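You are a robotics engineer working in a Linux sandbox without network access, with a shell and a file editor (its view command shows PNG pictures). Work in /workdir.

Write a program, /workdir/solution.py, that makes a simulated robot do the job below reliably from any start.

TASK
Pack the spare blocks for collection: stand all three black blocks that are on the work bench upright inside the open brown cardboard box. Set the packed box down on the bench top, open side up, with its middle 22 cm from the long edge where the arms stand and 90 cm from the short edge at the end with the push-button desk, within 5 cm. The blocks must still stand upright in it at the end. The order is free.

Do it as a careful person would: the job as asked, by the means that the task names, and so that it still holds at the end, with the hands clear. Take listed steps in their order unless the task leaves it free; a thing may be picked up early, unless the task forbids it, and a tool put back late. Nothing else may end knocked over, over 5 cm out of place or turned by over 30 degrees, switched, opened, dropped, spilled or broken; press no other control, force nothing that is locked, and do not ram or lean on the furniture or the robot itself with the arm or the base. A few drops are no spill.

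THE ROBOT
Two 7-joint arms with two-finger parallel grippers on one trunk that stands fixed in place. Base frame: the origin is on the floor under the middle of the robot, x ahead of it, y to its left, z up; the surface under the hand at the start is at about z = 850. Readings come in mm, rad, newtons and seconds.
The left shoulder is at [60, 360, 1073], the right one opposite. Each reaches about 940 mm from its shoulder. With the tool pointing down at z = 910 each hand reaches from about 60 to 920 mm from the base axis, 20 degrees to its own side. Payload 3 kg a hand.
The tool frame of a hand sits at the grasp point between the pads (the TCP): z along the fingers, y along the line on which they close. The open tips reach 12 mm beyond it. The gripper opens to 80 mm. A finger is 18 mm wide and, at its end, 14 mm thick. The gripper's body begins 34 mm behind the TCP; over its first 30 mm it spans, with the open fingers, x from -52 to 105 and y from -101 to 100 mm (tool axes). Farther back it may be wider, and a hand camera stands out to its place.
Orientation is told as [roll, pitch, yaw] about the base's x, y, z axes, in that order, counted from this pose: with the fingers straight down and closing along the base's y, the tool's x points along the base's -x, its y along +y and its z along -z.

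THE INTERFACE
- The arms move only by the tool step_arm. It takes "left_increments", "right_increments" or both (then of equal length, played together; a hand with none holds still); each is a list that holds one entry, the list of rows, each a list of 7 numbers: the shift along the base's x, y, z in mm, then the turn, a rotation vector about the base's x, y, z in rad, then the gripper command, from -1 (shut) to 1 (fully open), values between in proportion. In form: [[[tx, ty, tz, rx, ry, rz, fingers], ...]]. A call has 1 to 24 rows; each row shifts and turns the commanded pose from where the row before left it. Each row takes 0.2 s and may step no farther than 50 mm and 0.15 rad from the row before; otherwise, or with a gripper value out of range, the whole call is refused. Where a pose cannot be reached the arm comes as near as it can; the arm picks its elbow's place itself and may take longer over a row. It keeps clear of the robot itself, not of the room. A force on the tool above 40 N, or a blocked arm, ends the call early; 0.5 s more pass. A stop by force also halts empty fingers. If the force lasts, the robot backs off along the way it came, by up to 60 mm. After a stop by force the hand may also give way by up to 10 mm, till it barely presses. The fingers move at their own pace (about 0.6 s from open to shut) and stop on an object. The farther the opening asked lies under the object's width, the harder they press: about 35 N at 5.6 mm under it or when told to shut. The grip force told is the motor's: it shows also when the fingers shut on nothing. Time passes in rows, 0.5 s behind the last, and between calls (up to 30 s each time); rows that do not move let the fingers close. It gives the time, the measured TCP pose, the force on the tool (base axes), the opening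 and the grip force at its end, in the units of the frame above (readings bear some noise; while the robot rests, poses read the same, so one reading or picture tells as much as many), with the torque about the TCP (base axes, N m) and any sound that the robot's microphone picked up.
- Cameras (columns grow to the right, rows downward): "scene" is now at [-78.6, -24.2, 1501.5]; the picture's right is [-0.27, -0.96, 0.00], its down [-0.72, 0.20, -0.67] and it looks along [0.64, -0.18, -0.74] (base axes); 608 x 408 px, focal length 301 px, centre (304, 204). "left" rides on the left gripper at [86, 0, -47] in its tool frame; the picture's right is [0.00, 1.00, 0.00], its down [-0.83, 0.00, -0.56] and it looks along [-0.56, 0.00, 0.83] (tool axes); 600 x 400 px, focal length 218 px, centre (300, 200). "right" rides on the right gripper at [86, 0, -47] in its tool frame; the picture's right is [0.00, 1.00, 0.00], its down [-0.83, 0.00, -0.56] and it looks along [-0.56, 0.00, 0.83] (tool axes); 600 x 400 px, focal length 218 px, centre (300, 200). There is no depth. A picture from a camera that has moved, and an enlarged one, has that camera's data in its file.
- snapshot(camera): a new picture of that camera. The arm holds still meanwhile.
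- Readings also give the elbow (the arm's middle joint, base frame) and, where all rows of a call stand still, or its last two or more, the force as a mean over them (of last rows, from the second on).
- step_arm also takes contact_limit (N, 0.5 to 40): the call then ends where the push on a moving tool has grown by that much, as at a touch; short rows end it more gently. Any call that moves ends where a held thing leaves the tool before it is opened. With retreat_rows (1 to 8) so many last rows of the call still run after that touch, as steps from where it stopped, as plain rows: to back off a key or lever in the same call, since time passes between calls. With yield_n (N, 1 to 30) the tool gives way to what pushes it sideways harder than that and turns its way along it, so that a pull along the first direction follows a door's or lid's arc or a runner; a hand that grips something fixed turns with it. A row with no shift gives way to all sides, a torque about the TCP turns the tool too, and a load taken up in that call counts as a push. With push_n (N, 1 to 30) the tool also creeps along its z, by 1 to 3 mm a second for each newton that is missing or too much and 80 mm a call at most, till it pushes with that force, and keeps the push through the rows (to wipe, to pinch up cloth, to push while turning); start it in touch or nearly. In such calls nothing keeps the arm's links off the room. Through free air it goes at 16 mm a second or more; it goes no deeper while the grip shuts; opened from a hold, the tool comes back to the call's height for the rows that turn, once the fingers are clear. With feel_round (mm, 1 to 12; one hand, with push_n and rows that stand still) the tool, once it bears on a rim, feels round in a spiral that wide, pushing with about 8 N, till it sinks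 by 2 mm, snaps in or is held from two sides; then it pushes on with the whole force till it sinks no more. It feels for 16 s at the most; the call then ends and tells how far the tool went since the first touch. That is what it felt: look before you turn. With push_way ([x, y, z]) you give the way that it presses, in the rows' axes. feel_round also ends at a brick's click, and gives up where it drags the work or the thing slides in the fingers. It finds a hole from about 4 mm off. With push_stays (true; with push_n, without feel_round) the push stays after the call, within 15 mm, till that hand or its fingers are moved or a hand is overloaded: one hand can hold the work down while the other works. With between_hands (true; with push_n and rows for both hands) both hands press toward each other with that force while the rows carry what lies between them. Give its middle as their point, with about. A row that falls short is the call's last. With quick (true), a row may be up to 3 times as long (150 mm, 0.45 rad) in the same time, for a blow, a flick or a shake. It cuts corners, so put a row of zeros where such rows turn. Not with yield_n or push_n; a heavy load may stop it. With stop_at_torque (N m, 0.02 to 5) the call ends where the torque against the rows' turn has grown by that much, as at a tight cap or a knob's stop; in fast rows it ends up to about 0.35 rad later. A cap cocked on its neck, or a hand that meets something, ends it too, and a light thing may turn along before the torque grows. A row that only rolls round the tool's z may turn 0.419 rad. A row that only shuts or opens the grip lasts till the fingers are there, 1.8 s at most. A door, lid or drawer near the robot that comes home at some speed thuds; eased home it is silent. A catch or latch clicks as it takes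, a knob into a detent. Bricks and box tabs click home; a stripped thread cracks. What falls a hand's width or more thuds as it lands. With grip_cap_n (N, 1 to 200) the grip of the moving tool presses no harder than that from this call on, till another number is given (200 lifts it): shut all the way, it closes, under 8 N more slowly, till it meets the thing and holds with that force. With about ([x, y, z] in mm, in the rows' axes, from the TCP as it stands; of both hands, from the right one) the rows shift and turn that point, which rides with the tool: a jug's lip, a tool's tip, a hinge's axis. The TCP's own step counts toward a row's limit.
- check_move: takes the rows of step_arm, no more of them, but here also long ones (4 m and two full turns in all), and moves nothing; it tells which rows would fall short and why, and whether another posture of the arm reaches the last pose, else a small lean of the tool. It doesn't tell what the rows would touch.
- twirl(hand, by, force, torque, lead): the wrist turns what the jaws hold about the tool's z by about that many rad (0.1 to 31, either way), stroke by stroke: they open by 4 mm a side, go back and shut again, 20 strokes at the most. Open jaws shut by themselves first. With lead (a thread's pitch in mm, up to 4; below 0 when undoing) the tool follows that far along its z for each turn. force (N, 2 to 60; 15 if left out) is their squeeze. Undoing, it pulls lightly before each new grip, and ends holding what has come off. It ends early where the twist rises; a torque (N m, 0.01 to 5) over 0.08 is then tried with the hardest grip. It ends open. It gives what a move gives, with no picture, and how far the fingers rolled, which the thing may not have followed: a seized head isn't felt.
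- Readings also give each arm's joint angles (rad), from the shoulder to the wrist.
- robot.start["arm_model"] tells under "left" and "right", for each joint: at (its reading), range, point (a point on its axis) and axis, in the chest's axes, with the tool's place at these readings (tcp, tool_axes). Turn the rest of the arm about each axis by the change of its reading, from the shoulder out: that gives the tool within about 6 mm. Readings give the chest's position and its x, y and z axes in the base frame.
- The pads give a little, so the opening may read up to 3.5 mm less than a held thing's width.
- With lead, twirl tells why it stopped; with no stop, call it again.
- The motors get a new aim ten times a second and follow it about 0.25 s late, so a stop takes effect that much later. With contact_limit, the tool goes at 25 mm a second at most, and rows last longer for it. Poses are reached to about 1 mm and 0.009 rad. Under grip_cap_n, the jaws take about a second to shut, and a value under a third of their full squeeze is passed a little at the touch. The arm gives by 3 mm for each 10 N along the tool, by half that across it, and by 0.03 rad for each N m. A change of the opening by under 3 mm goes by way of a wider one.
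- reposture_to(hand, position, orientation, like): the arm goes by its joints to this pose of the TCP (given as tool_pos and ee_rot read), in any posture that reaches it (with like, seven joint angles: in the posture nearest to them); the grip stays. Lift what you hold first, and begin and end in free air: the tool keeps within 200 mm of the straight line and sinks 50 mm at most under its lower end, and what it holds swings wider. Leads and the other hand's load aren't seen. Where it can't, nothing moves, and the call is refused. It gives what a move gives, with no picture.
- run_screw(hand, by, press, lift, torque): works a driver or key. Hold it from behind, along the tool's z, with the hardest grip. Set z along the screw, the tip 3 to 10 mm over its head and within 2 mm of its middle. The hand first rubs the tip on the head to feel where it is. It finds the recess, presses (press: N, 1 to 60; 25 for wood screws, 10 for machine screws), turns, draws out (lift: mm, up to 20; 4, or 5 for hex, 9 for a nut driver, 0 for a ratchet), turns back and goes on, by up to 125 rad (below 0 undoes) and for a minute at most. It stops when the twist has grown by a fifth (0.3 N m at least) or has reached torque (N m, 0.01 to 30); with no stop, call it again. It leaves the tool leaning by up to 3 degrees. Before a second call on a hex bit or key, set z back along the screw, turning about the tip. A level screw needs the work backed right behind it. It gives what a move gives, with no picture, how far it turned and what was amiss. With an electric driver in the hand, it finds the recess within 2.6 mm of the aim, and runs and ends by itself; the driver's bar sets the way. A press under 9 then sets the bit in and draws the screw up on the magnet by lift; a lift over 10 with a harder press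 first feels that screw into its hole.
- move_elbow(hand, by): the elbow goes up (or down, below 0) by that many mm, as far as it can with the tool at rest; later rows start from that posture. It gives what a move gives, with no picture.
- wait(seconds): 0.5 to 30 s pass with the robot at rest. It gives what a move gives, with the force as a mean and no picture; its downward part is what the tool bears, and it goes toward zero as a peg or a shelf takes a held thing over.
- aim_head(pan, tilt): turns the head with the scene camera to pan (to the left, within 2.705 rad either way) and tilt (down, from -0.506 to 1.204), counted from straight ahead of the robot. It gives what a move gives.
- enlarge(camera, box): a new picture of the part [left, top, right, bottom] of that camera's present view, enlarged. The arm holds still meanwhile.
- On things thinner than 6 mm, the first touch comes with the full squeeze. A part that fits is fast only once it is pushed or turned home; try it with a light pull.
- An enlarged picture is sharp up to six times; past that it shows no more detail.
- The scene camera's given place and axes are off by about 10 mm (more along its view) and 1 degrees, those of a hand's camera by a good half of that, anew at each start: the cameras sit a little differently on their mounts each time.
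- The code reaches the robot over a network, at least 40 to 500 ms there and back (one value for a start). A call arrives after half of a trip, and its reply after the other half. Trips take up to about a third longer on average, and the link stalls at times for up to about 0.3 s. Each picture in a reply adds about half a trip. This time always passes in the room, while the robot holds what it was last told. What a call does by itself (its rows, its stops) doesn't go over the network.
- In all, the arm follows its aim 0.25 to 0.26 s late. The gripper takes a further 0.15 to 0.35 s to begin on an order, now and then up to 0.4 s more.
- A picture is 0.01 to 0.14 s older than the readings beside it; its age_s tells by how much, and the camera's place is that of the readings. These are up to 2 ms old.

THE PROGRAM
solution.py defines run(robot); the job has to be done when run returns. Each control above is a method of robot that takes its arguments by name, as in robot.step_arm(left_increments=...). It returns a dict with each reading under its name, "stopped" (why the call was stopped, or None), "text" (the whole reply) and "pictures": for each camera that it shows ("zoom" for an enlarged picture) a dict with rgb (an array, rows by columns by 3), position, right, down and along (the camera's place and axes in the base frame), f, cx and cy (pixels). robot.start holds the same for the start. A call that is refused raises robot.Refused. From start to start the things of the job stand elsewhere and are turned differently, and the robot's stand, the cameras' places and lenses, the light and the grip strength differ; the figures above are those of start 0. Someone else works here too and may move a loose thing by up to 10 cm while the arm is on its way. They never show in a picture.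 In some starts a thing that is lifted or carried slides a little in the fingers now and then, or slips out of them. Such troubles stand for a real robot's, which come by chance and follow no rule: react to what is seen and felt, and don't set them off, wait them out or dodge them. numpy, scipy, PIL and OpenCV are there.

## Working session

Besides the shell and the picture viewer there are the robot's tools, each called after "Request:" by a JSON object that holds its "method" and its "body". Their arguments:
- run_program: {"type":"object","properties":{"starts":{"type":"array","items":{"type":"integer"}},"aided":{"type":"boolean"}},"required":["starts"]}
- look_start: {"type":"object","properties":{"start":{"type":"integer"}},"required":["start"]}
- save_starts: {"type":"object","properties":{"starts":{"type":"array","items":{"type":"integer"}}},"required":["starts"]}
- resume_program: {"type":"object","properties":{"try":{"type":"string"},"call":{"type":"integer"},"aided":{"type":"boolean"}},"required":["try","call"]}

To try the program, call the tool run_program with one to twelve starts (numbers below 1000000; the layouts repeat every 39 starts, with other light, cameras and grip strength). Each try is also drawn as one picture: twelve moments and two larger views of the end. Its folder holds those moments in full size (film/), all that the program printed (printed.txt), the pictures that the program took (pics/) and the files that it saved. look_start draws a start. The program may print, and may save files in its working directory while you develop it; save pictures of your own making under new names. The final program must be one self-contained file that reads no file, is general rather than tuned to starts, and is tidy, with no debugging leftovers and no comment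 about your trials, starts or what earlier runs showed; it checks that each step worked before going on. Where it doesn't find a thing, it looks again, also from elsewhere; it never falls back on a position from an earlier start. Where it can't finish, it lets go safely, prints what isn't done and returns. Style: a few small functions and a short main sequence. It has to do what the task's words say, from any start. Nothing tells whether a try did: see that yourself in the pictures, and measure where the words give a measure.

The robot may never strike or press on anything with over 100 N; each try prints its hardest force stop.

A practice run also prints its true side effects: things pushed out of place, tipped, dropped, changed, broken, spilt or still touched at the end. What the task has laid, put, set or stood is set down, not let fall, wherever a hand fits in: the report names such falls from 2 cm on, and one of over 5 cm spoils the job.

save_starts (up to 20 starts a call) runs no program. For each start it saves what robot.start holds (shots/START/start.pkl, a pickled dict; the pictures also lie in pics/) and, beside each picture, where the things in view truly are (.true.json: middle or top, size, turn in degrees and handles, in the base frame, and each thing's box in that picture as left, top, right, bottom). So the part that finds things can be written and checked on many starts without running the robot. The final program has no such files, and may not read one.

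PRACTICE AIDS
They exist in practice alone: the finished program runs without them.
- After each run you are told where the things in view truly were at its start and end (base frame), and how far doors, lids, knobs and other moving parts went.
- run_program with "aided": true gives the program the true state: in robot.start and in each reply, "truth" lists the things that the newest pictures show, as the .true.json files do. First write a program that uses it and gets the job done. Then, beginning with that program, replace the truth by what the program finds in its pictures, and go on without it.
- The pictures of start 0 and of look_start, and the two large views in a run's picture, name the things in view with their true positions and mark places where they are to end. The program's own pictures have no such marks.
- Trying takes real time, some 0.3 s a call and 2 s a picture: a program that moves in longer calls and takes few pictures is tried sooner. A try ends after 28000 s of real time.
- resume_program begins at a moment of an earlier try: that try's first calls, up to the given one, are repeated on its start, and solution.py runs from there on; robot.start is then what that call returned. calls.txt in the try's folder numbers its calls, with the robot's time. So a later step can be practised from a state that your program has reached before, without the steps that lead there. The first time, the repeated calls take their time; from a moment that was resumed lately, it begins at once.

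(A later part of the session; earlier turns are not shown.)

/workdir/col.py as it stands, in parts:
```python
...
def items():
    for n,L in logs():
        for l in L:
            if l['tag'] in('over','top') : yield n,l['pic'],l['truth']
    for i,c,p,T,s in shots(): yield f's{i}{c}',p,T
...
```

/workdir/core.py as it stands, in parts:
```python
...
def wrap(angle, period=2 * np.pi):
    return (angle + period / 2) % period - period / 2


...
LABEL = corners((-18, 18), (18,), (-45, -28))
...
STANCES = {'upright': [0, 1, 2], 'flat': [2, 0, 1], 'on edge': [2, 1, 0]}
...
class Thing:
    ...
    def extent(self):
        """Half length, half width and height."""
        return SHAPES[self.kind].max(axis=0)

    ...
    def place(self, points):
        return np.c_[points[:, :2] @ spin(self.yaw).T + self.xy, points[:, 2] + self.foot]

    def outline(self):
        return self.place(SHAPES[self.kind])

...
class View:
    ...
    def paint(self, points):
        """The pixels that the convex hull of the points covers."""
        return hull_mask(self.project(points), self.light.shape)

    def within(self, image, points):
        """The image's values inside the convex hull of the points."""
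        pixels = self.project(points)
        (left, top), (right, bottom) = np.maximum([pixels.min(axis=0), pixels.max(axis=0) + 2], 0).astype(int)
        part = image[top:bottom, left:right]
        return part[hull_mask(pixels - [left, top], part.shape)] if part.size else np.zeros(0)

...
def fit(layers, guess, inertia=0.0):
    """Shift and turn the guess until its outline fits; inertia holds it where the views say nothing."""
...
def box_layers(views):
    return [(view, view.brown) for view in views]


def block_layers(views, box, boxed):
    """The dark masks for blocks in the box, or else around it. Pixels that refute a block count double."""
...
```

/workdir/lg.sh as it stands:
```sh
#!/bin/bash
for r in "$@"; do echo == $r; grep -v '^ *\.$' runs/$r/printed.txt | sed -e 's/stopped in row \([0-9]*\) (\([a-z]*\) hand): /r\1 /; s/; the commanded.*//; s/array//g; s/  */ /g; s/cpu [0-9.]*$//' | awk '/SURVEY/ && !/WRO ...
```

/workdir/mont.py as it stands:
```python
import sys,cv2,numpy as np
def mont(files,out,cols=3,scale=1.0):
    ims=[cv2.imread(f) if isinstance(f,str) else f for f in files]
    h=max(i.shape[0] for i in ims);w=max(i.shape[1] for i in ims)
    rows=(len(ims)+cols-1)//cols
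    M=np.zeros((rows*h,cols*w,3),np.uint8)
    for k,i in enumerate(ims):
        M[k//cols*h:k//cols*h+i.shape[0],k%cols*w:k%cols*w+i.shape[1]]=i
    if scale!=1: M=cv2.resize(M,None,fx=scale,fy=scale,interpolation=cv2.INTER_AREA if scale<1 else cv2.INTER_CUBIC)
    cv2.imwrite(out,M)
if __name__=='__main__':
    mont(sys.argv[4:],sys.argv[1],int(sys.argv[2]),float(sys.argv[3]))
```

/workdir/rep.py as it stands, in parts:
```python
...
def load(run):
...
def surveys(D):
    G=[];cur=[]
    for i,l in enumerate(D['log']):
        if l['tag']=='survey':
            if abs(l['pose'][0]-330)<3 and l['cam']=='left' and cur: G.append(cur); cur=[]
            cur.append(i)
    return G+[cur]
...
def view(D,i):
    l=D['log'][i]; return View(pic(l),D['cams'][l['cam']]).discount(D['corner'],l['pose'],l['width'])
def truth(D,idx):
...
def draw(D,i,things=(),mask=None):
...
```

Request:
{"method": "run_program", "body": {"starts": [12,17,22], "aided": true}}

```text
start 12: the program ran to its end; ended at 1296 s after 697 calls; force stops 0; side effects: block was dropped, not set down; black block was let fall 16 cm into its place; picture: runs/019_start12/film.png
truly, at the start (base frame, mm): black block middle [524.0, 29.0, 898.0], turned 72.0 degrees; black block middle [456.0, -254.0, 898.0], turned 110.0 degrees; black block middle [498.0, -348.0, 898.0], turned 144.0 degrees; open cardboard box middle [756.0, -65.0, 930.0], turned -176.0 degrees; work bench top [760.0, 150.0, 850.0], turned -90.0 degrees; plug gauge middle [638.0, 385.0, 856.0], turned -78.0 degrees; pivot bush middle [702.0, -392.0, 863.0], turned -90.0 degrees; pivot bush middle [698.0, -422.0, 863.0], turned -70.0 degrees; pivot bush middle [728.0, -408.0, 863.0], turned -50.0 degrees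; pivot bush middle [727.0, -453.0, 864.0], turned -76.0 degrees; parts bin middle [760.0, -420.0, 885.0], turned -90.0 degrees; pivot bush middle [772.0, -384.0, 864.0], turned -131.0 degrees; pivot bush middle [774.0, -439.0, 864.0], turned 34.0 degrees
truly, at the end (base frame, mm): black block middle [572.0, 155.0, 898.0], turned -1.0 degrees; ship carton top [585.0, -36.0, 856.0], turned -89.0 degrees; black block middle [534.0, -36.0, 904.0], turned -179.0 degrees; black block middle [626.0, -71.0, 904.0], turned -179.0 degrees; open cardboard box middle [583.0, -38.0, 930.0], turned -89.0 degrees; work bench top [760.0, 150.0, 850.0], turned -90.0 degrees
truly, parts that move: parts scale tare button slides from 0 (shut) to 2 (open) mm: -0 at the start, -0 to -0 on the way, -0 at the end; line start button slides from 0 (shut) to 4 (open) mm: -0 at the start, -0 to -0 on the way, -0 at the end; stop button slides from 0 (shut) to 4 (open) mm: -0 at the start, -0 to -0 on the way, -0 at the end; reset button slides from 0 (shut) to 4 (open) mm: -0 at the start, -0 to -0 on the way, -0 at the end; far belt button slides from 0 (shut) to 4 (open) mm: -0 at the start, -0 to -0 on the way, -0 at the end; emergency stop button slides from 0 (shut) to 7 (open) mm: 0 at the start, 0 to 0 on the way, 0 at the end; line direction switch turns from -40 (shut) to 40 (open) degrees: -40 at the start, -40 to -40 on the way, -40 at the end; air valve lever turns from 0 (shut) to 90 (open) degrees: 0 at the start, 0 to 0 on the way, 0 at the end
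                                                                                                                                                                                                                                                                                                                                                                                                                                                                                                                                                                                                                                                                                                                                                                                                                                                                                                                                                                                                                                                                                                                                                                                                                                                                                                                                                                                                                                                                                                                                                                                                                                                                                                                                                                                                                                                                                                                                                                                                                                                                                                                                                                                                                                                                                                                                                                                                                                                                                                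                                                                                                  .

start 17: the program ran to its end; ended at 1189 s after 579 calls; force stops 0; side effects: block was dropped, not set down; black block was let fall 18 cm into its place; picture: runs/019_start17/film.png
truly, at the start (base frame, mm): black block middle [454.0, -70.0, 898.0], turned 66.0 degrees; ship carton top [752.0, -123.0, 856.0], turned 164.0 degrees; black block middle [499.0, -209.0, 898.0], turned -118.0 degrees; black block middle [620.0, -478.0, 898.0], turned 5.0 degrees; open cardboard box middle [751.0, -120.0, 930.0], turned 164.0 degrees; work bench top [760.0, 100.0, 850.0], turned -90.0 degrees; pivot bush middle [702.0, -442.0, 863.0], turned -90.0 degrees; pivot bush middle [698.0, -472.0, 863.0], turned -70.0 degrees; pivot bush middle [728.0, -458.0, 863.0], turned -50.0 degrees; plug gauge middle [676.0, 186.0, 856.0], turned -78.0 degrees; pivot bush middle [727.0, -503.0, 864.0], turned -76.0 degrees; parts bin middle [760.0, -470.0, 885.0], turned -90.0 degrees; pivot bush middle [772.0, -435.0, 864.0], turned -131.0 degrees; pivot bush middle [774.0, -490.0, 864.0], turned 34.0 degrees; line start button middle [775.0, -625.0, 943.0], slid to -0.0 (shut 0.0, open 4.0); stop button middle [775.0, -720.0, 943.0], slid to -0.0 (shut 0.0, open 4.0)
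truly, at the end (base frame, mm): black block middle [601.0, -64.0, 904.0], turned -180.0 degrees; ship carton top [560.0, -100.0, 856.0], turned 90.0 degrees; black block middle [606.0, -133.0, 904.0], turned -179.0 degrees; black block middle [519.0, -104.0, 904.0], turned -180.0 degrees; open cardboard box middle [563.0, -98.0, 930.0], turned 90.0 degrees; work bench top [760.0, 100.0, 850.0], turned -90.0 degrees; plug gauge middle [676.0, 186.0, 856.0], turned -78.0 degrees
truly, parts that move: line start button slides from 0 (shut) to 4 (open) mm: -0 at the start, -0 to -0 on the way, -0 at the end; stop button slides from 0 (shut) to 4 (open) mm: -0 at the start, -0 to -0 on the way, -0 at the end; parts scale tare button slides from 0 (shut) to 2 (open) mm: -0 at the start, -0 to -0 on the way, -0 at the end; far belt button slides from 0 (shut) to 4 (open) mm: -0 at the start, -0 to -0 on the way, -0 at the end; near belt button slides from 0 (shut) to 4 (open) mm: -0 at the start, -0 to -0 on the way, -0 at the end; top bench drawer slides from 0 (shut) to 420 (open) mm: 0 at the start, 0 to 0 on the way, 0 at the end; middle bench drawer slides from 0 (shut) to 420 (open) mm: 0 at the start, 0 to 0 on the way, 0 at the end; label printer power button slides from 0 (shut) to 2 (open) mm: -0 at the start, -0 to -0 on the way, -0 at the end
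                                                                                                                                                                                                                                                                                                                                                                                                                                                                                                                                                                                                                                                                                                                                                                                                                                                                                                                                                                                                                                                                                                                                                                                                                                                                                                                                                                                                                                                                                                                                                                                                                                                                                                                                                                                                                                                                                                                                                                                                                                                                                                                                                                                                                                                                                                                                                                                                                                                                                                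                                                                                                  .

start 22: the program ran to its end; ended at 995 s after 506 calls; force stops 8, the hardest at 40 N; side effects: block was dropped, not set down; black block was let fall 16 cm into its place; picture: runs/019_start22/film.png
truly, at the start (base frame, mm): black block middle [497.0, 355.0, 898.0], turned 104.0 degrees; ship carton top [659.0, 53.0, 856.0], turned 177.0 degrees; black block middle [311.0, 91.0, 898.0], turned -102.0 degrees; black block middle [494.0, -159.0, 898.0], turned 58.0 degrees; open cardboard box middle [657.0, 56.0, 930.0], turned 177.0 degrees; work bench top [660.0, 200.0, 850.0], turned -90.0 degrees; pivot bush middle [602.0, -342.0, 863.0], turned -90.0 degrees; parts bin middle [660.0, -370.0, 885.0], turned -90.0 degrees; pivot bush middle [628.0, -358.0, 863.0], turned -50.0 degrees; cap screw middle [797.0, -353.0, 859.0], turned 8.0 degrees; pivot bush middle [674.0, -389.0, 864.0], turned 34.0 degrees; pivot bush middle [598.0, -372.0, 863.0], turned -70.0 degrees; cap screw middle [821.0, -358.0, 859.0], turned 20.0 degrees; pivot bush middle [627.0, -403.0, 864.0], turned -76.0 degrees; plug gauge middle [613.0, 435.0, 856.0], turned -78.0 degrees; cap screw middle [836.0, -369.0, 859.0], turned -158.0 degrees
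truly, at the end (base frame, mm): black block middle [504.0, 39.0, 904.0], turned -180.0 degrees; ship carton top [463.0, 2.0, 856.0], turned 90.0 degrees; black block middle [423.0, 3.0, 904.0], turned -179.0 degrees; black block middle [506.0, -32.0, 904.0], turned 0.0 degrees; open cardboard box middle [466.0, 4.0, 930.0], turned 90.0 degrees; pivot bush middle [602.0, -342.0, 863.0], turned -90.0 degrees; pivot bush middle [598.0, -372.0, 863.0], turned -70.0 degrees; pivot bush middle [628.0, -358.0, 863.0], turned -50.0 degrees; pivot bush middle [627.0, -403.0, 864.0], turned -76.0 degrees; parts bin middle [660.0, -370.0, 885.0], turned -90.0 degrees; pivot bush middle [672.0, -334.0, 864.0], turned -131.0 degrees; line start button middle [675.0, -525.0, 943.0], slid to -0.0 (shut 0.0, open 4.0); pivot bush middle [674.0, -389.0, 864.0], turned 34.0 degrees; far belt button middle [765.0, -525.0, 943.0], slid to -0.0 (shut 0.0, open 4.0)
truly, parts that move: line start button slides from 0 (shut) to 4 (open) mm: -0 at the start, -0 to -0 on the way, -0 at the end; parts scale tare button slides from 0 (shut) to 2 (open) mm: -0 at the start, -0 to -0 on the way, -0 at the end; stop button slides from 0 (shut) to 4 (open) mm: -0 at the start, -0 to -0 on the way, -0 at the end; far belt button slides from 0 (shut) to 4 (open) mm: -0 at the start, -0 to -0 on the way, -0 at the end; near belt button slides from 0 (shut) to 4 (open) mm: -0 at the start, -0 to -0 on the way, -0 at the end; reset button slides from 0 (shut) to 4 (open) mm: -0 at the start, -0 to -0 on the way, -0 at the end; emergency stop button slides from 0 (shut) to 7 (open) mm: 0 at the start, 0 to 0 on the way, 0 at the end; air valve lever turns from 0 (shut) to 90 (open) degrees: 0 at the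 start, 0 to 0 on the way, 0 at the end
                                                                                                                                                                                                                                                                                                                                                                                                                                                                                                                                                                                                                                                                                                                                                                                                                                                                                                                                                                                                                                                                                                                                                                                                                                                                                                                                                                                                                                                                                                                                                                                                                                                                                                                                                                                                                                                                                                                                                                                                                                                                                                                                                                                                                                                                                                                                                                                                                                                        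                                                                                                                                          .
```

```bash
cd /workdir; W=250 ./lg.sh 019_start12 019_start17 019_start22
```

```text
== 019_start12
9s #8 CAL [([-0.3, -0.28, 0.67], ([2.4, 0.6, 0.2])), ([0.53, 0.82, 0.21], ([1.7, 4.2, 3.1]))] [ 338. -946.] goal error [-2. 4.]
20s #13 SURVEY <box 754 -68 4> [<upright 494 -347 -35>, <upright 452 -256 110>, <upright 524 30 255>] 
20s #13 MOVE <upright 452 -256 110> [right a0 h73 t180 p0.00] -> <upright 488 -486 180> lifts [124] lane 150 
61s #20 SURVEY <box 754 -68 4> [<upright 476 -487 -1>, <upright 494 -348 145>, <upright 524 29 256>] | box [-4.2 0.3] 0.3; [0.2 0.4] 4; WRONG upright [484.0, -487.0, 898.0] yaw -180.0 tilt 0 z [850.0, 946.0]; [-3.6 -0.1] 1 
61s #20 MOVE <upright 524 29 256> [left a0 h78 t90 p-0.35] -> <upright 518 319 180> lifts [20] lane 180 
100s #27 SURVEY <box 754 -67 4> [<upright 477 -487 -2>, <upright 494 -348 146>, <upright 519 323 5>] 
100s #27 BOX <box 754 -67 4> <box 580 -46 90> True
138s #33 SURVEY <box 578 -42 90> [<upright 479 -487 179>, <upright 494 -347 144>, <upright 519 325 177>] 
138s #33 MOVE <upright 494 -347 144> [right a0 h73 t180 p0.00] -> <upright 622 -78 180 in> lifts [180] lane 284 
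180s #41 SURVEY <box 578 -42 90> [<upright 479 -488 179>, <upright 519 324 177>, <upright 627 -78 -1 in>] 
180s #41 MOVE <upright 519 324 177> [left a0 h73 t180 p0.00] -> <upright 622 -6 180 in> lifts [179] lane 284 
205s #43 INJECTED 144
Looking again: injected.
205s #43 at [(([ 597. , 74.4, 1112.2, -0. , -0. , -0. ]), 69.8)] 
218s #48 SURVEY <box 578 -41 90> [<upright 480 -487 179>, <upright 627 -77 -1 in>, <upright 571 152 173>] 
218s #48 MOVE <upright 480 -487 179> [right a0 h73 t180 p0.00] -> <upright 534 -41 -0 in> lifts [179] lane 196 
244s #50 INJECTED 214
Looking again: injected.
244s #50 at [(([ 517.7, -194.5, 1112.3, 0. , -0. , 2.1]), 69.7)] 
258s #55 SURVEY <box 578 -42 90> [<upright 628 -78 -1 in>, <upright 504 -299 78>, <upright 571 151 175>] 
258s #55 MOVE <upright 504 -299 78> [right a0 h73 t0 p0.00] -> <upright 488 -346 0> lifts [20] lane 150 
294s #62 SURVEY <box 578 -42 90> [<upright 481 -344 179>, <upright 626 -78 180 in>, <upright 572 151 175>] 
294s #62 MOVE <upright 481 -344 179> [right a0 h73 t0 p0.00] -> <upright 534 -42 180 in> lifts [180] lane 196 
322s #64 INJECTED 37
Looking again: injected.
322s #64 at [(([ 534.9, -41. , 1115.8, 0. , -0. , 3.1]), 69.8)] 
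338s #69 SURVEY <box 578 -42 90> [<upright 623 -78 180 in>, <upright 524 -105 -1 in>, <upright 571 152 174>] 
338s #69 MOVE <upright 623 -78 180 in> [right a0 h73 t180 p0.00] -> <upright 518 -346 180> lifts [191] lane 180 
380s #76 SURVEY <box 578 -42 90> [<upright 514 -347 0>, <upright 572 151 175>, <upright 523 -105 178 in>] 
380s #76 DRAG <upright 523 -105 178 in> right 0 [ 523.3 -105.3 965. 0. 0. 3.1] [54.9 63.3]
423s #81 SURVEY <box 583 -35 91> [<upright 513 -347 -0>, <flat 518 -44 92 in>, <upright 574 152 -7>] 
423s #81 DRAG <flat 518 -44 92 in> right 0 [545.2 -43.1 905. 0. 0. 3.2] [38.7 5.2]
467s #86 SURVEY <box 583 -36 91> [<upright 514 -346 180>, <upright 574 151 -8>, <flat 558 -41 90 in>] 
467s #86 DRAG <flat 558 -41 90 in> right 0 [557.5 -40.6 905. 0. 0. 3.2] [25.3 5. ]
511s #91 SURVEY <box 583 -35 91> [<upright 513 -346 180>, <upright 572 151 -8>, <flat 583 -33 90 in>] 
511s #91 MOVE <flat 583 -33 90 in> [right a-22 h22 t0 p0.00] -> <flat 518 -591 -60> lifts [190] lane 169 
558s #98 SURVEY <box 583 -36 91> [<upright 514 -346 182>, <flat 514 -587 300>, <upright 574 151 -8>] | box [-1.9 0.5] -0.3; [ 1.6 -3.8] -7; WRONG flat [520.0, -592.0, 868.0] yaw 30.0 tilt 90 z [850.0, 886.0]; [-2.1 0.8] 2 
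558s #98 MOVE <upright 514 -346 182> [right a0 h73 t180 p0.00] -> <upright 628 -71 181 in> lifts [179] lane 290 
601s #106 SURVEY <box 583 -35 91> [<flat 514 -586 299>, <upright 573 151 -8>, <upright 631 -70 180 in>] | box [-1.6 1. ] -0.4; [ 1.4 -4.1] -7; WRONG flat [520.0, -592.0, 868.0] yaw 30.0 tilt 90 z [850.0, 886.0]; [4.7 0.9] -1 
601s #106 MOVE <flat 514 -586 299> [right a25 h21 t0 p0.79] -> <upright 514 -586 389> lifts [-12] lane 174 
644s #113 SURVEY <box 583 -35 91> [<upright 508 -588 32>, <upright 573 152 -8>, <upright 629 -71 1 in>] 
644s #113 MOVE <upright 508 -588 32> [right a0 h73 t0 p0.00] -> <upright 539 -35 181 in> lifts [178] lane 201 
Looking again: the place for the block was not free.
686s #116 at [(([ 511.1, -586.7, 1080. , 0. , 0. , 0.5]), 79.9)] 
694s #121 SURVEY <box 583 -35 91> [<upright 506 -584 32>, <upright 573 151 -7>, <upright 629 -70 0 in>] 
694s #121 MOVE <upright 506 -584 32> [right a0 h73 t0 p0.00] -> <upright 539 -35 181 in> lifts [178] lane 201 
Looking again: the place for the block was not free.
736s #124 at [(([ 511.2, -584.4, 1079.8, -0. , 0. , 0.5]), 79.9)] 
763s #133 SURVEY <box 583 -35 91> [<upright 574 152 -6>, <upright 507 -584 31>, <upright 628 -71 180 in>] 
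763s #133 DRAG <upright 507 -584 31> right 0 [ 506.7 -584.1 959. 0. 0. 0. ] [50. 0.]
800s #138 SURVEY <box 583 -35 91> [<upright 557 -585 28>, <upright 572 151 -8>, <upright 630 -70 -1 in>] 
800s #138 MOVE <upright 557 -585 28> [right a0 h73 t0 p0.00] -> <upright 539 -36 181 in> lifts [178] lane 201 
Looking again: the place for the block was not free.
842s #141 at [(([ 563.6, -583.5, 1079.3, -0. , 0. , 0.5]), 79.9)] 
851s #146 SURVEY <box 584 -35 91> [<upright 558 -585 28>, <upright 575 151 -9>, <upright 630 -71 179 in>] 
851s #146 MOVE <upright 558 -585 28> [right a0 h73 t0 p0.00] -> <upright 540 -36 181 in> lifts [178] lane 202 
Looking again: the place for the block was not free.
891s #149 at [(([ 563.9, -582.8, 1080.2, 0. , 0. , 0.5]), 79.9)] 
917s #158 SURVEY <box 583 -35 91> [<upright 574 152 -3>, <upright 560 -582 27>, <upright 627 -71 -0 in>] 
917s #158 DRAG <upright 560 -582 27> right 0 [ 560. -581.9 959. 0. 0. 0. ] [ 0. 50.]
953s #163 SURVEY <box 584 -35 91> [<upright 563 -533 208>, <upright 573 151 -6>, <upright 630 -71 -1 in>] 
953s #163 MOVE <upright 563 -533 208> [right a0 h73 t180 p0.00] -> <upright 540 -36 1 in> lifts [178] lane 202 
Looking again: the place for the block was not free.
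993s #166 at [(([ 562.8, -534.3, 1080. , -0. , 0. , 0.5]), 79.8)] 
1001s #171 SURVEY <box 583 -35 91> [<upright 561 -533 28>, <upright 573 151 -9>, <upright 629 -71 180 in>] 
1001s #171 MOVE <upright 561 -533 28> [right a0 h73 t0 p0.00] -> <upright 539 -36 181 in> lifts [178] lane 201 
Looking again: the place for the block was not free.
1042s #174 at [(([ 565.7, -533.5, 1080.1, 0. , 0. , 0.5]), 79.7)] 
1067s #183 SURVEY <box 583 -35 91> [<upright 574 151 -6>, <upright 562 -533 27>, <upright 629 -71 0 in>] 
1067s #183 DRAG <upright 562 -533 27> right 0 [ 562.4 -532.7 959. 0. 0. 0.8] [ 0. 50.]
1103s #188 SURVEY <box 583 -35 91> [<upright 563 -486 196>, <upright 573 151 -7>, <upright 630 -71 179 in>] 
1103s #188 MOVE <upright 563 -486 196> [right a0 h73 t180 p0.00] -> <upright 539 -35 1 in> lifts [179] lane 201 
Looking again: the place for the block was not free.
1145s #191 at [(([ 566.5, -486.6, 1080.3, 0. , 0. , 0.5]), 80.0)] 
1154s #196 SURVEY <box 583 -35 91> [<upright 565 -487 197>, <upright 574 152 -8>, <upright 631 -71 -1 in>] 
1154s #196 MOVE <upright 565 -487 197> [right a0 h73 t180 p0.00] -> <upright 539 -36 1 in> lifts [179] lane 201 
Looking again: the place for the block was not free.
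1195s #199 at [(([ 564.4, -486.2, 1079.7, 0. , 0. , 0.5]), 79.9)] 
1221s #208 SURVEY <box 583 -35 91> [<upright 574 151 -5>, <upright 563 -485 29>, <upright 629 -71 -1 in>] 
1221s #208 DRAG <upright 563 -485 29> right 0 [ 563.3 -484.8 959. 0. 0. 0.8] [ 0. 50.]
1257s #213 SURVEY <box 583 -35 91> [<upright 564 -435 207>, <upright 573 152 -8>, <upright 630 -70 182 in>] 
1257s #213 MOVE <upright 564 -435 207> [right a0 h73 t180 p0.00] -> <upright 539 -36 1 in> lifts [179] lane 201 
1296s #216 at [(([ 538.2, -36.8, 1080.2, 0. , -0. , 3.2]), 80.0)] 
Not done: practice limit.
1296s #216 END 
== 019_start17
12s #8 CAL [([0.06, 0.31, 0.56], ([-3.7, -6.8, 3.5])), ([-0.21, -0.73, -0.34], ([ 5.9, 0.7, -7.5]))] [ 342. -998.] goal error [2. 2.]
27s #13 SURVEY <box 751 -122 165> [<upright 623 -478 4>, <upright 454 -72 61>, <upright 502 -208 61>] 
27s #13 MOVE <upright 454 -72 61> [left a0 h73 t180 p0.00] -> <upright 522 267 180> lifts [20] lane 180 
74s #20 SURVEY <box 751 -121 164> [<upright 623 -478 185>, <upright 525 269 3>, <upright 502 -209 61>] 
74s #20 MOVE <upright 502 -209 61> [right a0 h78 t0 p-0.35] -> <upright 492 -538 0> lifts [20] lane 150 
120s #27 SURVEY <box 751 -121 164> [<upright 623 -478 4>, <upright 489 -537 175>, <upright 526 269 4>] 
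120s #27 BOX <box 751 -121 164> <box 580 -98 90> True
166s #33 SURVEY <box 579 -100 90> [<upright 622 -478 8>, <upright 491 -537 180>, <upright 526 267 1>] 
166s #33 MOVE <upright 622 -478 8> [right a0 h73 t0 p0.00] -> <upright 623 -136 0 in> lifts [179] lane 281 
193s #35 INJECTED 42
Looking again: injected.
193s #35 at [(([ 623.6, -135.2, 1113.5, 0. , 0. , 0. ]), 70.4)] 
209s #40 SURVEY <box 579 -101 90> [<upright 489 -538 180>, <upright 526 268 182>, <upright 628 -216 0 in>] 
209s #40 DRAG <upright 628 -216 0 in> left 80 [ 567.2 -173.9 965. 0. -0.5 -2.3] [-14.7 34.5]
250s #45 SURVEY <box 579 -101 90> [<upright 489 -538 -1>, <upright 526 268 182>, <flat 619 -143 95 in>] 
250s #45 DRAG <flat 619 -143 95 in> right 0 [ 618.7 -142.7 905. 0. 0. 0. ] [-40.1 41.9]
292s #50 SURVEY <box 579 -101 90> [<upright 490 -537 181>, <upright 525 268 1>, <flat 578 -102 96 in>] 
292s #50 MOVE <flat 578 -102 96 in> [left a0 h22 t180 p0.00] -> <flat 522 512 60> lifts [190] lane 180 
345s #57 SURVEY <box 579 -100 90> [<upright 490 -537 181>, <upright 525 267 1>, <flat 528 514 59>] 
345s #57 MOVE <upright 525 267 1> [left a0 h73 t0 p0.00] -> <upright 623 -64 0 in> lifts [179] lane 281 
375s #59 INJECTED 15
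Looking again: injected.
375s #59 at [(([ 624.5, -64. , 1116.5, 0. , 0. , 0. ]), 70.2)] 
391s #64 SURVEY <box 579 -100 90> [<upright 490 -538 1>, <upright 617 -36 2 in>, <flat 528 514 62>] 
391s #64 DRAG <upright 617 -36 2 in> right 80 [617.4 -73.7 965. 0. 0. 0. ] [-38.6 -64.8]
430s #69 SURVEY <box 579 -101 90> [<upright 490 -537 1>, <upright 613 -55 13 in>, <flat 527 514 62>] 
430s #69 MOVE <upright 613 -55 13 in> [right a0 h78 t0 p-0.35] -> <upright 622 -64 0 in> lifts [20] lane 280 
472s #76 SURVEY <box 578 -100 90> [<upright 490 -537 -0>, <upright 622 -64 3 in>, <flat 527 515 60>] 
472s #76 MOVE <upright 490 -537 -0> [right a0 h73 t0 p0.00] -> <upright 623 -136 0 in> lifts [178] lane 281 
499s #78 INJECTED 193
Looking again: injected.
499s #78 at [(([ 579.5, -265.6, 1112.5, 0. , 0. , 0. ]), 69.9)] 
514s #83 SURVEY <box 579 -101 90> [<upright 557 -338 0>, <upright 622 -64 184 in>, <flat 528 513 61>] 
514s #83 MOVE <flat 528 513 61> [left a25 h21 t0 p0.79] -> <upright 528 513 151> lifts [-12] lane 184 
Looking again: the block has been moved.
534s #85 at [(([538.2, 536.7, 913.6, -0. , 0.8, 1. ]), 80.1)] 
550s #90 SURVEY <box 579 -101 90> [<upright 557 -338 0>, <flat 465 518 59>, <upright 622 -65 182 in>] 
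550s #90 MOVE <upright 557 -338 0> [right a0 h73 t90 p0.00] -> <upright 522 -433 0> lifts [20] lane 180 
595s #97 SURVEY <box 579 -100 90> [<upright 523 -437 -4>, <flat 464 518 57>, <upright 622 -64 181 in>] 
595s #97 MOVE <upright 523 -437 -4> [right a0 h73 t0 p0.00] -> <upright 623 -136 0 in> lifts [179] lane 281 
645s #105 SURVEY <box 579 -100 90> [<upright 627 -131 4 in>, <upright 621 -67 181 in>, <flat 464 519 59>] 
645s #105 MOVE <flat 464 519 59> [left a0 h22 t0 p0.00] -> <flat 522 512 60> lifts [20] lane 180 
689s #112 SURVEY <box 579 -100 90> [<upright 628 -131 183 in>, <upright 624 -66 -0 in>, <flat 518 516 62>] 
689s #112 MOVE <flat 518 516 62> [left a25 h21 t0 p0.79] -> <upright 518 516 152> lifts [-12] lane 175 
736s #119 SURVEY <box 579 -100 91> [<upright 520 516 144>, <upright 627 -131 3 in>, <upright 622 -66 184 in>] 
736s #119 MOVE <upright 520 516 144> [left a0 h73 t180 p0.00] -> <upright 535 -101 1 in> lifts [178] lane 193 
Looking again: the place for the block was not free.
784s #122 at [(([ 519.5, 516.5, 1081.7, 0. , -0. , -0.5]), 79.8)] 
794s #127 SURVEY <box 579 -100 90> [<upright 520 519 142>, <upright 626 -131 0 in>, <upright 622 -66 1 in>] 
794s #127 MOVE <upright 520 519 142> [left a0 h73 t180 p0.00] -> <upright 535 -100 0 in> lifts [178] lane 193 
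Looking again: the place for the block was not free.
841s #130 at [(([ 526.4, 519.4, 1080.2, 0. , -0. , -0.5]), 79.9)] 
871s #139 SURVEY <box 579 -100 90> [<upright 520 519 -26>, <upright 626 -131 4 in>, <upright 623 -66 -1 in>] 
871s #139 DRAG <upright 520 519 -26> left 0 [520.4 519.4 959. 0. 0. -0.8] [50. 0.]
912s #144 SURVEY <box 579 -100 91> [<upright 571 523 157>, <upright 627 -131 185 in>, <upright 624 -67 1 in>] 
912s #144 MOVE <upright 571 523 157> [left a0 h73 t180 p0.00] -> <upright 535 -100 1 in> lifts [178] lane 193 
Looking again: the place for the block was not free.
958s #147 at [(([ 575.8, 520.3, 1078.7, 0. , 0. , -0.4]), 80.3)] 
969s #152 SURVEY <box 579 -101 90> [<upright 574 526 155>, <upright 627 -131 2 in>, <upright 624 -66 181 in>] 
969s #152 MOVE <upright 574 526 155> [left a0 h73 t180 p0.00] -> <upright 535 -101 0 in> lifts [178] lane 193 
Looking again: the place for the block was not free.
1016s #155 at [(([ 574.8, 521.6, 1077.6, 0. , 0. , -0.4]), 79.9)] 
1046s #164 SURVEY <box 579 -100 91> [<upright 574 523 160>, <upright 627 -131 183 in>, <upright 623 -66 1 in>] 
1046s #164 DRAG <upright 574 523 160> left 0 [573.7 522.5 959. 0. 0. -0.8] [ 0. 50.]
1087s #169 SURVEY <box 579 -100 90> [<upright 575 568 159>, <upright 628 -131 4 in>, <upright 623 -66 2 in>] 
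1087s #169 MOVE <upright 575 568 159> [left a0 h73 t180 p0.00] -> <upright 535 -100 0 in> lifts [178] lane 193 
1146s #177 SURVEY <box 579 -100 90> [<upright 539 -104 181 in>, <upright 620 -67 3 in>, <upright 625 -131 180 in>] 
1146s #177 BOX <box 579 -100 90> <box 562 -98 90> False
1188s #184 SURVEY <box 562 -100 90> [<upright 522 -103 182 in>, <upright 606 -130 182 in>, <upright 602 -67 5 in>] 
Done.
1188s #184 END 
== 019_start22
10s #8 CAL [([-0.12, 0.04, -0.53], ([-1.4, -0.6, 9.4])), ([-0.12, 0.12, -0.75], ([-4.5, 4.7, 3.4]))] [ 244. -898.] goal error [4. 2.]
24s #13 SURVEY <box 660 53 177> [<upright 496 354 107>, <upright 495 -157 56>, <upright 311 91 81>] 
24s #13 MOVE <upright 495 -157 56> [right a0 h73 t0 p0.00] -> <upright 424 -333 0> lifts [20, 20, 20] lane 225 
67s #20 SURVEY <box 660 54 177> [<upright 496 353 107>, <upright 419 -334 -6>, <upright 311 92 81>] 
67s #20 MOVE <upright 311 92 81> [left a0 h73 t180 p0.00] -> <upright 424 507 180> lifts [20] lane 180 
110s #27 SURVEY <box 660 53 177> [<upright 496 354 106>, <upright 421 503 187>, <upright 419 -334 -4>] 
110s #27 BOX <box 660 53 177> <box 580 2 90> True
154s #33 SURVEY <box 584 3 90> [<upright 418 -334 -2>, <upright 421 504 186>, <upright 497 354 -80>] 
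154s #33 MOVE <upright 497 354 -80> [left a0 h73 t0 p0.00] -> <upright 628 39 0 in> lifts [179] lane 384 
180s #35 INJECTED 0
Looking again: injected.
180s #35 at [(([ 628.7, 38.8, 1114.8, -0. , 0. , -0. ]), 69.6)] 
196s #40 SURVEY <box 583 3 90> [<upright 418 -334 179>, <upright 421 505 4>, <upright 626 58 -6 in>] 
196s #40 DRAG <upright 626 58 -6 in> left 80 [626.9 20. 965. 0. 0. -0. ] [-42.6 -55.4]
230s #45 SURVEY <box 583 3 90> [<upright 418 -334 180>, <upright 420 505 4>, <upright 585 8 -1 in>] 
230s #45 MOVE <upright 585 8 -1 in> [left a0 h73 t0 p0.00] -> <upright 627 39 -0 in> lifts [20] lane 383 
269s #52 SURVEY <box 584 3 90> [<upright 418 -334 180>, <upright 420 504 7>, <upright 626 39 180 in>] 
269s #52 MOVE <upright 418 -334 180> [right a0 h73 t180 p0.00] -> <upright 628 -33 180 in> lifts [179] lane 384 
296s #54 INJECTED 222
Looking again: injected.
296s #54 at [(([ 534.8, -165.1, 1113.5, 0. , 0. , -0. ]), 70.0)] 
310s #59 SURVEY <box 584 2 90> [<upright 421 504 5>, <upright 489 -240 180>, <upright 627 40 181 in>] 
310s #59 MOVE <upright 421 504 5> [left a0 h73 t0 p0.00] -> <upright 540 2 180 in> lifts [178] lane 296 
339s #61 INJECTED 112
Looking again: injected.
339s #61 at [(([ 528.5, 55.5, 1114.4, -0. , -0. , -2.8]), 70.1)] 
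356s #66 SURVEY <box 585 1 90> [<upright 489 -240 -1>, <flat 642 212 34>, <upright 630 38 181 in>] 
356s #66 MOVE <upright 489 -240 -1> [right a0 h73 t90 p0.00] -> <upright 424 -333 0> lifts [20, 20, 20] lane 225 
399s #73 SURVEY <box 585 1 90> [<upright 419 -339 -5>, <flat 642 213 34>, <upright 629 38 1 in>] 
399s #73 MOVE <upright 419 -339 -5> [right a0 h73 t0 p0.00] -> <upright 629 -36 -0 in> lifts [179] lane 385 
448s #81 SURVEY <box 585 1 90> [<flat 642 213 35>, <upright 631 -32 180 in>, <upright 631 36 1 in>] 
448s #81 DRAG <flat 642 213 35> left 0 [626.6 235.2 899. 0. 0. -1.6] [ 0. 100.]
489s #86 SURVEY <box 585 1 90> [<flat 638 237 25>, <upright 630 -33 180 in>, <upright 631 36 181 in>] 
489s #86 DRAG <flat 638 237 25> left 0 [638.2 237.1 899. 0. 0. -1.6] [ 0. 100.]
528s #91 SURVEY <box 585 1 90> [<flat 639 238 25>, <upright 630 -33 -2 in>, <upright 631 35 -4 in>] 
528s #91 DRAG <flat 639 238 25> left 0 [639.4 238.1 899. 0. 0. -1.6] [ 0. 100.]
566s #96 SURVEY <box 585 1 89> [<flat 640 237 22>, <upright 630 -33 180 in>, <upright 629 36 181 in>] 
566s #96 DRAG <flat 640 237 22> left 0 [640.4 237.2 899. 0. 0. -1.6] [ 0. 100.]
606s #101 SURVEY <box 585 1 90> [<flat 637 254 -1>, <upright 631 -33 180 in>, <upright 630 36 181 in>] 
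606s #101 DRAG <flat 637 254 -1> left 0 [637.4 254. 899. 0. 0. -1.6] [ 0. 100.]
646s #106 SURVEY <box 585 1 90> [<flat 639 254 -2>, <upright 630 -33 -1 in>, <upright 630 36 -1 in>] 
646s #106 DRAG <flat 639 254 -2> left 0 [638.7 253.7 899. 0. 0. -1.6] [ 0. 100.]
687s #111 SURVEY <box 585 1 90> [<flat 636 254 -1>, <upright 631 -32 1 in>, <upright 629 36 181 in>] 
687s #111 DRAG <flat 636 254 -1> left 0 [636.4 254. 899. 0. 0. -1.6] [ 0. 100.]
726s #116 SURVEY <box 585 1 90> [<flat 634 254 -1>, <upright 630 -32 -1 in>, <upright 629 36 1 in>] 
726s #116 DRAG <flat 634 254 -1> left 0 [634.3 253.7 899. 0. 0. -1.6] [ 0. 100.]
765s #121 SURVEY <box 585 1 90> [<flat 634 254 -0>, <upright 630 -33 179 in>, <upright 630 36 181 in>] 
765s #121 DRAG <flat 634 254 -0> left 0 [634.3 254.1 899. 0. 0. -1.6] [ 0. 100.]
807s #126 SURVEY <box 585 1 90> [<flat 608 277 317>, <upright 631 -33 -1 in>, <upright 630 36 181 in>] 
807s #126 MOVE <flat 608 277 317> [left a0 h22 t0 p0.00] -> <flat 424 437 60> lifts [20, 20, 20] lane 225 
855s #133 SURVEY <box 585 0 90> [<flat 424 437 58>, <upright 631 -33 -0 in>, <upright 630 37 180 in>] 
855s #133 MOVE <flat 424 437 58> [left a25 h21 t0 p0.79] -> <upright 424 437 148> lifts [-12] lane 179 
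900s #140 SURVEY <box 585 1 90> [<upright 421 437 -33>, <upright 630 -32 -2 in>, <upright 630 36 180 in>] 
900s #140 MOVE <upright 421 437 -33> [left a0 h73 t0 p0.00] -> <upright 541 1 180 in> lifts [179] lane 297 
956s #148 SURVEY <box 585 1 90> [<upright 546 1 -1 in>, <upright 626 -32 176 in>, <upright 626 36 182 in>] 
956s #148 BOX <box 585 1 90> <box 464 2 90> False
994s #155 SURVEY <box 464 2 90> [<upright 426 3 180 in>, <upright 508 -30 -0 in>, <upright 505 37 181 in>] 
Done.
994s #155 END 
```

```bash
cd /workdir && cat > t.py <<'E'
from rep import *
ims=[]
for run in ('019_start12','019_start17','019_start22'):
    D=load(run)
    for i,l in enumerate(D['log']):
        if l['tag']=='box_offset':
            box,T=truth(D,range(i-7,i)); v=view(D,i); f=fit(box_layers([v]),box,3)
            print(run,i,l['cam'],l['pose'],f.xy-box.xy,np.degrees(wrap(f.yaw-box.yaw,np.pi)).round(1))
            if (run[-2:],i) in (('12',115),('17',121),('22',142)): ims+=[draw(D,i,[box,f]),draw(D,i,[box],'brown')]
mont(ims[::2]+ims[1::2],'v/a.png',3)
E
python t.py; grep -n "" runs/019_start12/calls.txt | sed -n '352,375p' | cut -c1-200
```

```text
019_start12 35 right [ 623.   -77.4 1115.5   -0.     0.    -0. ] [-0.3  0.3] 0.5
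019_start12 100 right [ 628.4  -70.  1113.4    0.     0.     0. ] [0.5 1.1] -0.0
019_start12 115 right [ 536.9  -34.3 1112.7    0.    -0.     3.2] [13.4 -1.3] -0.7
019_start12 123 right [ 541.   -33.9 1114.1   -0.     0.     3.2] [16.4 -0.8] -0.6
019_start12 140 right [ 540.1  -35.6 1113.7    0.     0.     3.2] [13.8 -1.5] -0.8
019_start12 148 right [ 539.4  -34.1 1113.3    0.     0.     3.2] [15.  -1.2] -0.7
019_start12 165 right [ 538.7  -34.  1112.5    0.    -0.     3.1] [12.9 -0.6] -0.5
019_start12 173 right [ 539.3  -34.9 1112.9    0.    -0.     3.2] [13.2 -1.7] -1.3
019_start12 190 right [ 540.8  -35.  1114.8   -0.     0.     3.2] [14.1 -1.4] -0.7
019_start12 198 right [ 539.   -37.5 1113.1    0.     0.     3.2] [13.  -1.1] -0.7
019_start12 215 right [ 537.4  -36.5 1113.9    0.    -0.     3.2] [13.4 -1.2] -0.7
019_start17 99 right [ 622.9 -136.1 1112.2    0.     0.     0. ] [ 0.2 -1.3] 0.1
019_start17 121 left [ 533.  -101.  1112.8    0.    -0.    -3.1] [12.2 -0.8] 0.3
019_start17 129 left [ 539.9  -99.4 1111.     0.     0.    -3.1] [14.6 -0.8] 0.0
019_start17 146 left [ 538.3  -98.8 1110.4    0.     0.    -3.1] [13.5 -0.7] 0.0
019_start17 154 left [ 532.5 -104.3 1112.6    0.     0.    -3.1] [12.  -0.8] 0.2
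019_start17 171 left [ 533.9 -104.3 1112.2    0.     0.    -3.1] [13.8 -0.6] 0.5
019_start22 75 right [ 629.5  -32.4 1115.2   -0.     0.    -0. ] [ 0.9 -0.3] -0.4
019_start22 142 left [ 543.5    0.8 1110.6    0.     0.    -3.1] [0.  0.8] -0.2
352:352 623.9 s step_arm
353:353 627.6 s step_arm
354:354 628.8 s step_arm
355:355 630.6 s step_arm
356:356 631.8 s step_arm
357:357 633.4 s step_arm
358:358 635.0 s step_arm
359:359 635.7 s step_arm
360:360 638.7 s step_arm
361:361 638.8 s snapshot
362:362 638.9 s snapshot
363:363 641.7 s step_arm
364:364 641.8 s snapshot
365:365 642.0 s snapshot
366:366 643.8 s step_arm
367:367 643.9 s snapshot
368:368 649.7 s check_move
369:369 653.3 s step_arm
370:370 654.4 s step_arm
371:371 654.5 s snapshot
372:372 658.2 s step_arm
373:373 658.3 s snapshot
374:374 659.6 s step_arm
375:375 662.5 s step_arm
```

View /workdir/v/a.png

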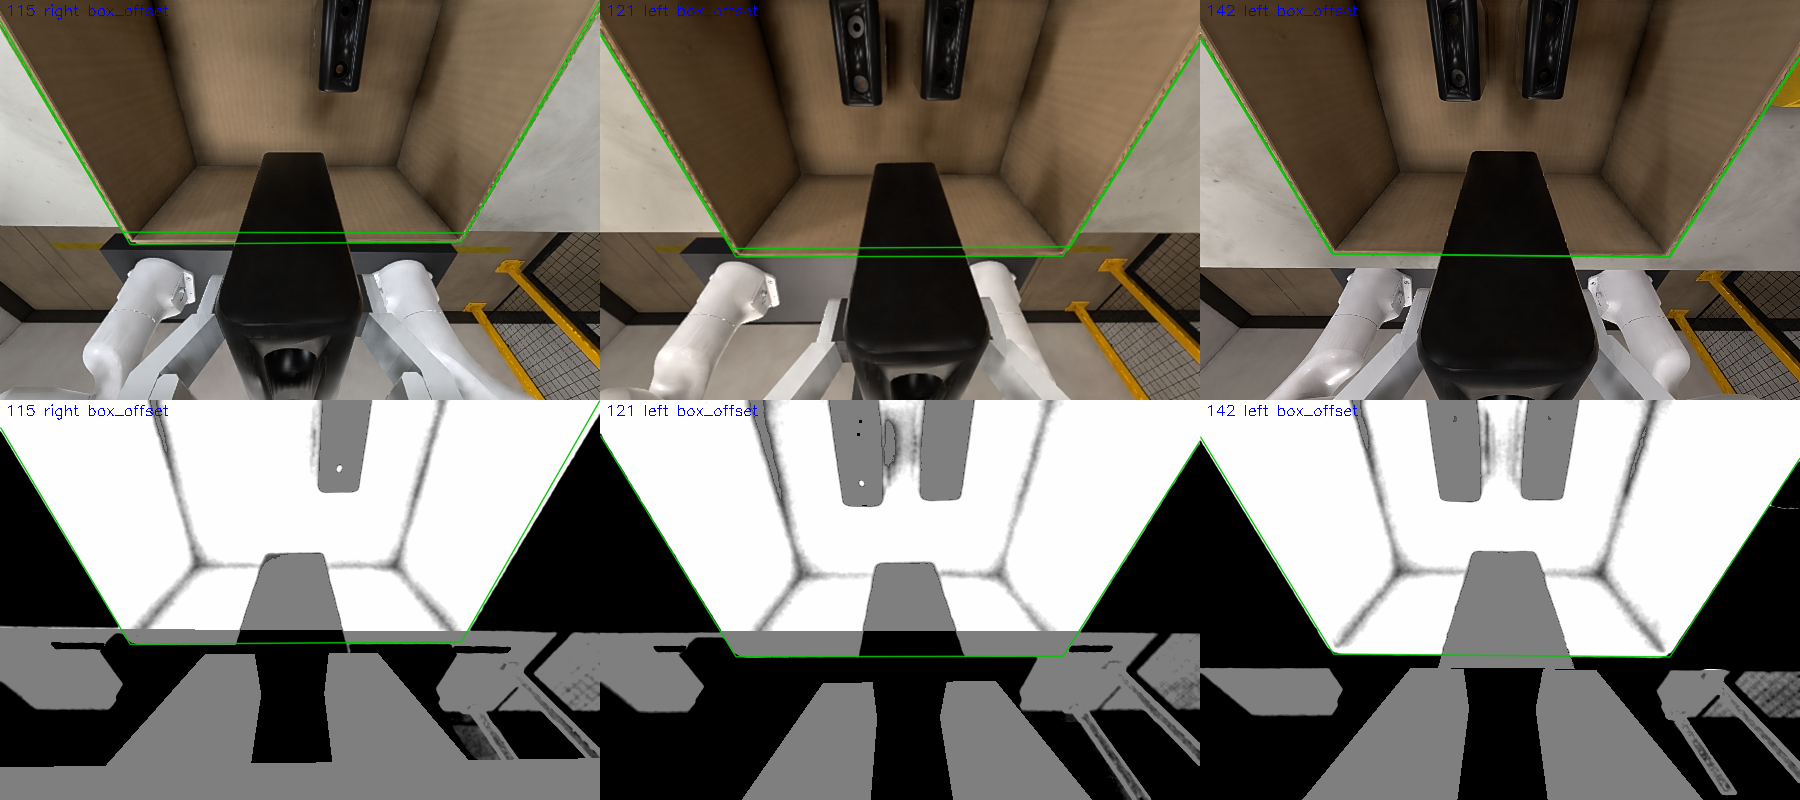

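```bash
cd /workdir && cat > lab.py <<'E'
from rep import *
import sys
def score(V,g,flip):
    best=[]
    for v in V:
        for face in (1,-1):
            label=g.place((LABEL*[1,face,flip])[:,STANCES[g.kind]]+[0,0,g.extent[2]/2])
            n=g.place(np.array([[0,face,0],[0,0,0]])[:,STANCES[g.kind]]); d=v.eye-label.mean(0)
            if d@(n[0]-n[1])/np.linalg.norm(d)>0.3:
                inner=cv2.erode(v.paint(g.outline()).astype(np.uint8),np.ones((5,5)))
                s=v.within(cv2.morphologyEx(v.light,cv2.MORPH_TOPHAT,np.ones((9,9)))*inner,label)
                if len(s)>15: best.append(s.mean())
    return best
for run in sys.argv[1:]:
    D=load(run); out={'u':[],'ui':[],'l':[]}
    for g in surveys(D)[::2]:
        g=g[:5]; V=[view(D,i) for i in g]; box,T=truth(D,g)
        for b in map(as_thing,T):
            if b is None or box is None or b.x>900: continue
            b=fit(block_layers(V,box,b.boxed),b,1)
            a,c=score(V,b,1),score(V,b,-1)
            out['l' if b.kind!='upright' else 'ui' if b.boxed else 'u'].append(f"{100*max(a,default=0):.0f}/{100*max(c,default=0):.0f}"+(b.kind[0] if b.kind!='upright' else ''))
    print(run); [print('  ',k,*v) for k,v in out.items()]
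E
OMP_NUM_THREADS=1 python lab.py 019_start12 019_start17 019_start22 015_start3 015_start4 015_start25 014_start5
```

```text
019_start12
   u 7/2 18/0 20/1 11/0 17/2 19/1 19/0 20/3 2/1 4/3 3/1 2/1 16/1 1/1 15/0 2/1 2/1 21/2 1/1 23/4 2/1 21/5 3/1 25/6 1/1 21/3 1/1 19/5
   ui 5/0 4/0 6/0 5/0 5/0 5/0 5/0 4/0 5/0 4/0 5/0
   l 2/29f 4/32f 0/33f
019_start17
   u 9/3 12/5 15/1 12/0 19/1 12/0 19/1 18/1 1/1 17/0 15/0 16/0
   ui 11/4 2/0 2/0 2/1 3/0 5/2 3/0 8/1 3/0 6/1 3/0 6/8 3/0 2/1
   l 39/1f 40/2f 32/1f 38/1f
019_start22
   u 7/1 0/0 14/3 9/1 12/0 19/0 12/0 18/0 10/1
   ui 3/1 3/1 7/1 7/0 6/1 8/0 5/1 8/0 6/1 8/1 7/1 7/0 5/1 7/0 5/3 3/2 5/1
   l 34/7f 36/5f 34/3f 34/5f 34/5f 36/3f 37/0f
015_start3
   u 0/0 9/0 10/1 10/0 10/0 23/2 19/0 18/1 14/2 16/1
   ui 4/1 8/0 4/1 7/0 3/1 8/0 4/0 6/0 4/1 7/0
   l 3/29f 4/29f 3/30f 4/31f
015_start4
   u 11/1 19/1 22/0 9/0 20/1 14/1 9/0 22/1 9/0 23/1 9/0 24/1 9/0 23/1 9/0 22/1 9/0 22/1
   ui
   l 1/0o 0/0o 0/0o 0/0o 0/0o 0/0o
015_start25
   u 15/8 17/0 1/0 9/0 20/2 0/0 18/0 23/2
   ui 6/0 1/2 4/1 3/0
   l
014_start5
   u 11/0 14/0 9/0 13/0 18/1 20/1 12/0
   ui 6/0 3/2 5/3 5/0 4/1
   l
```

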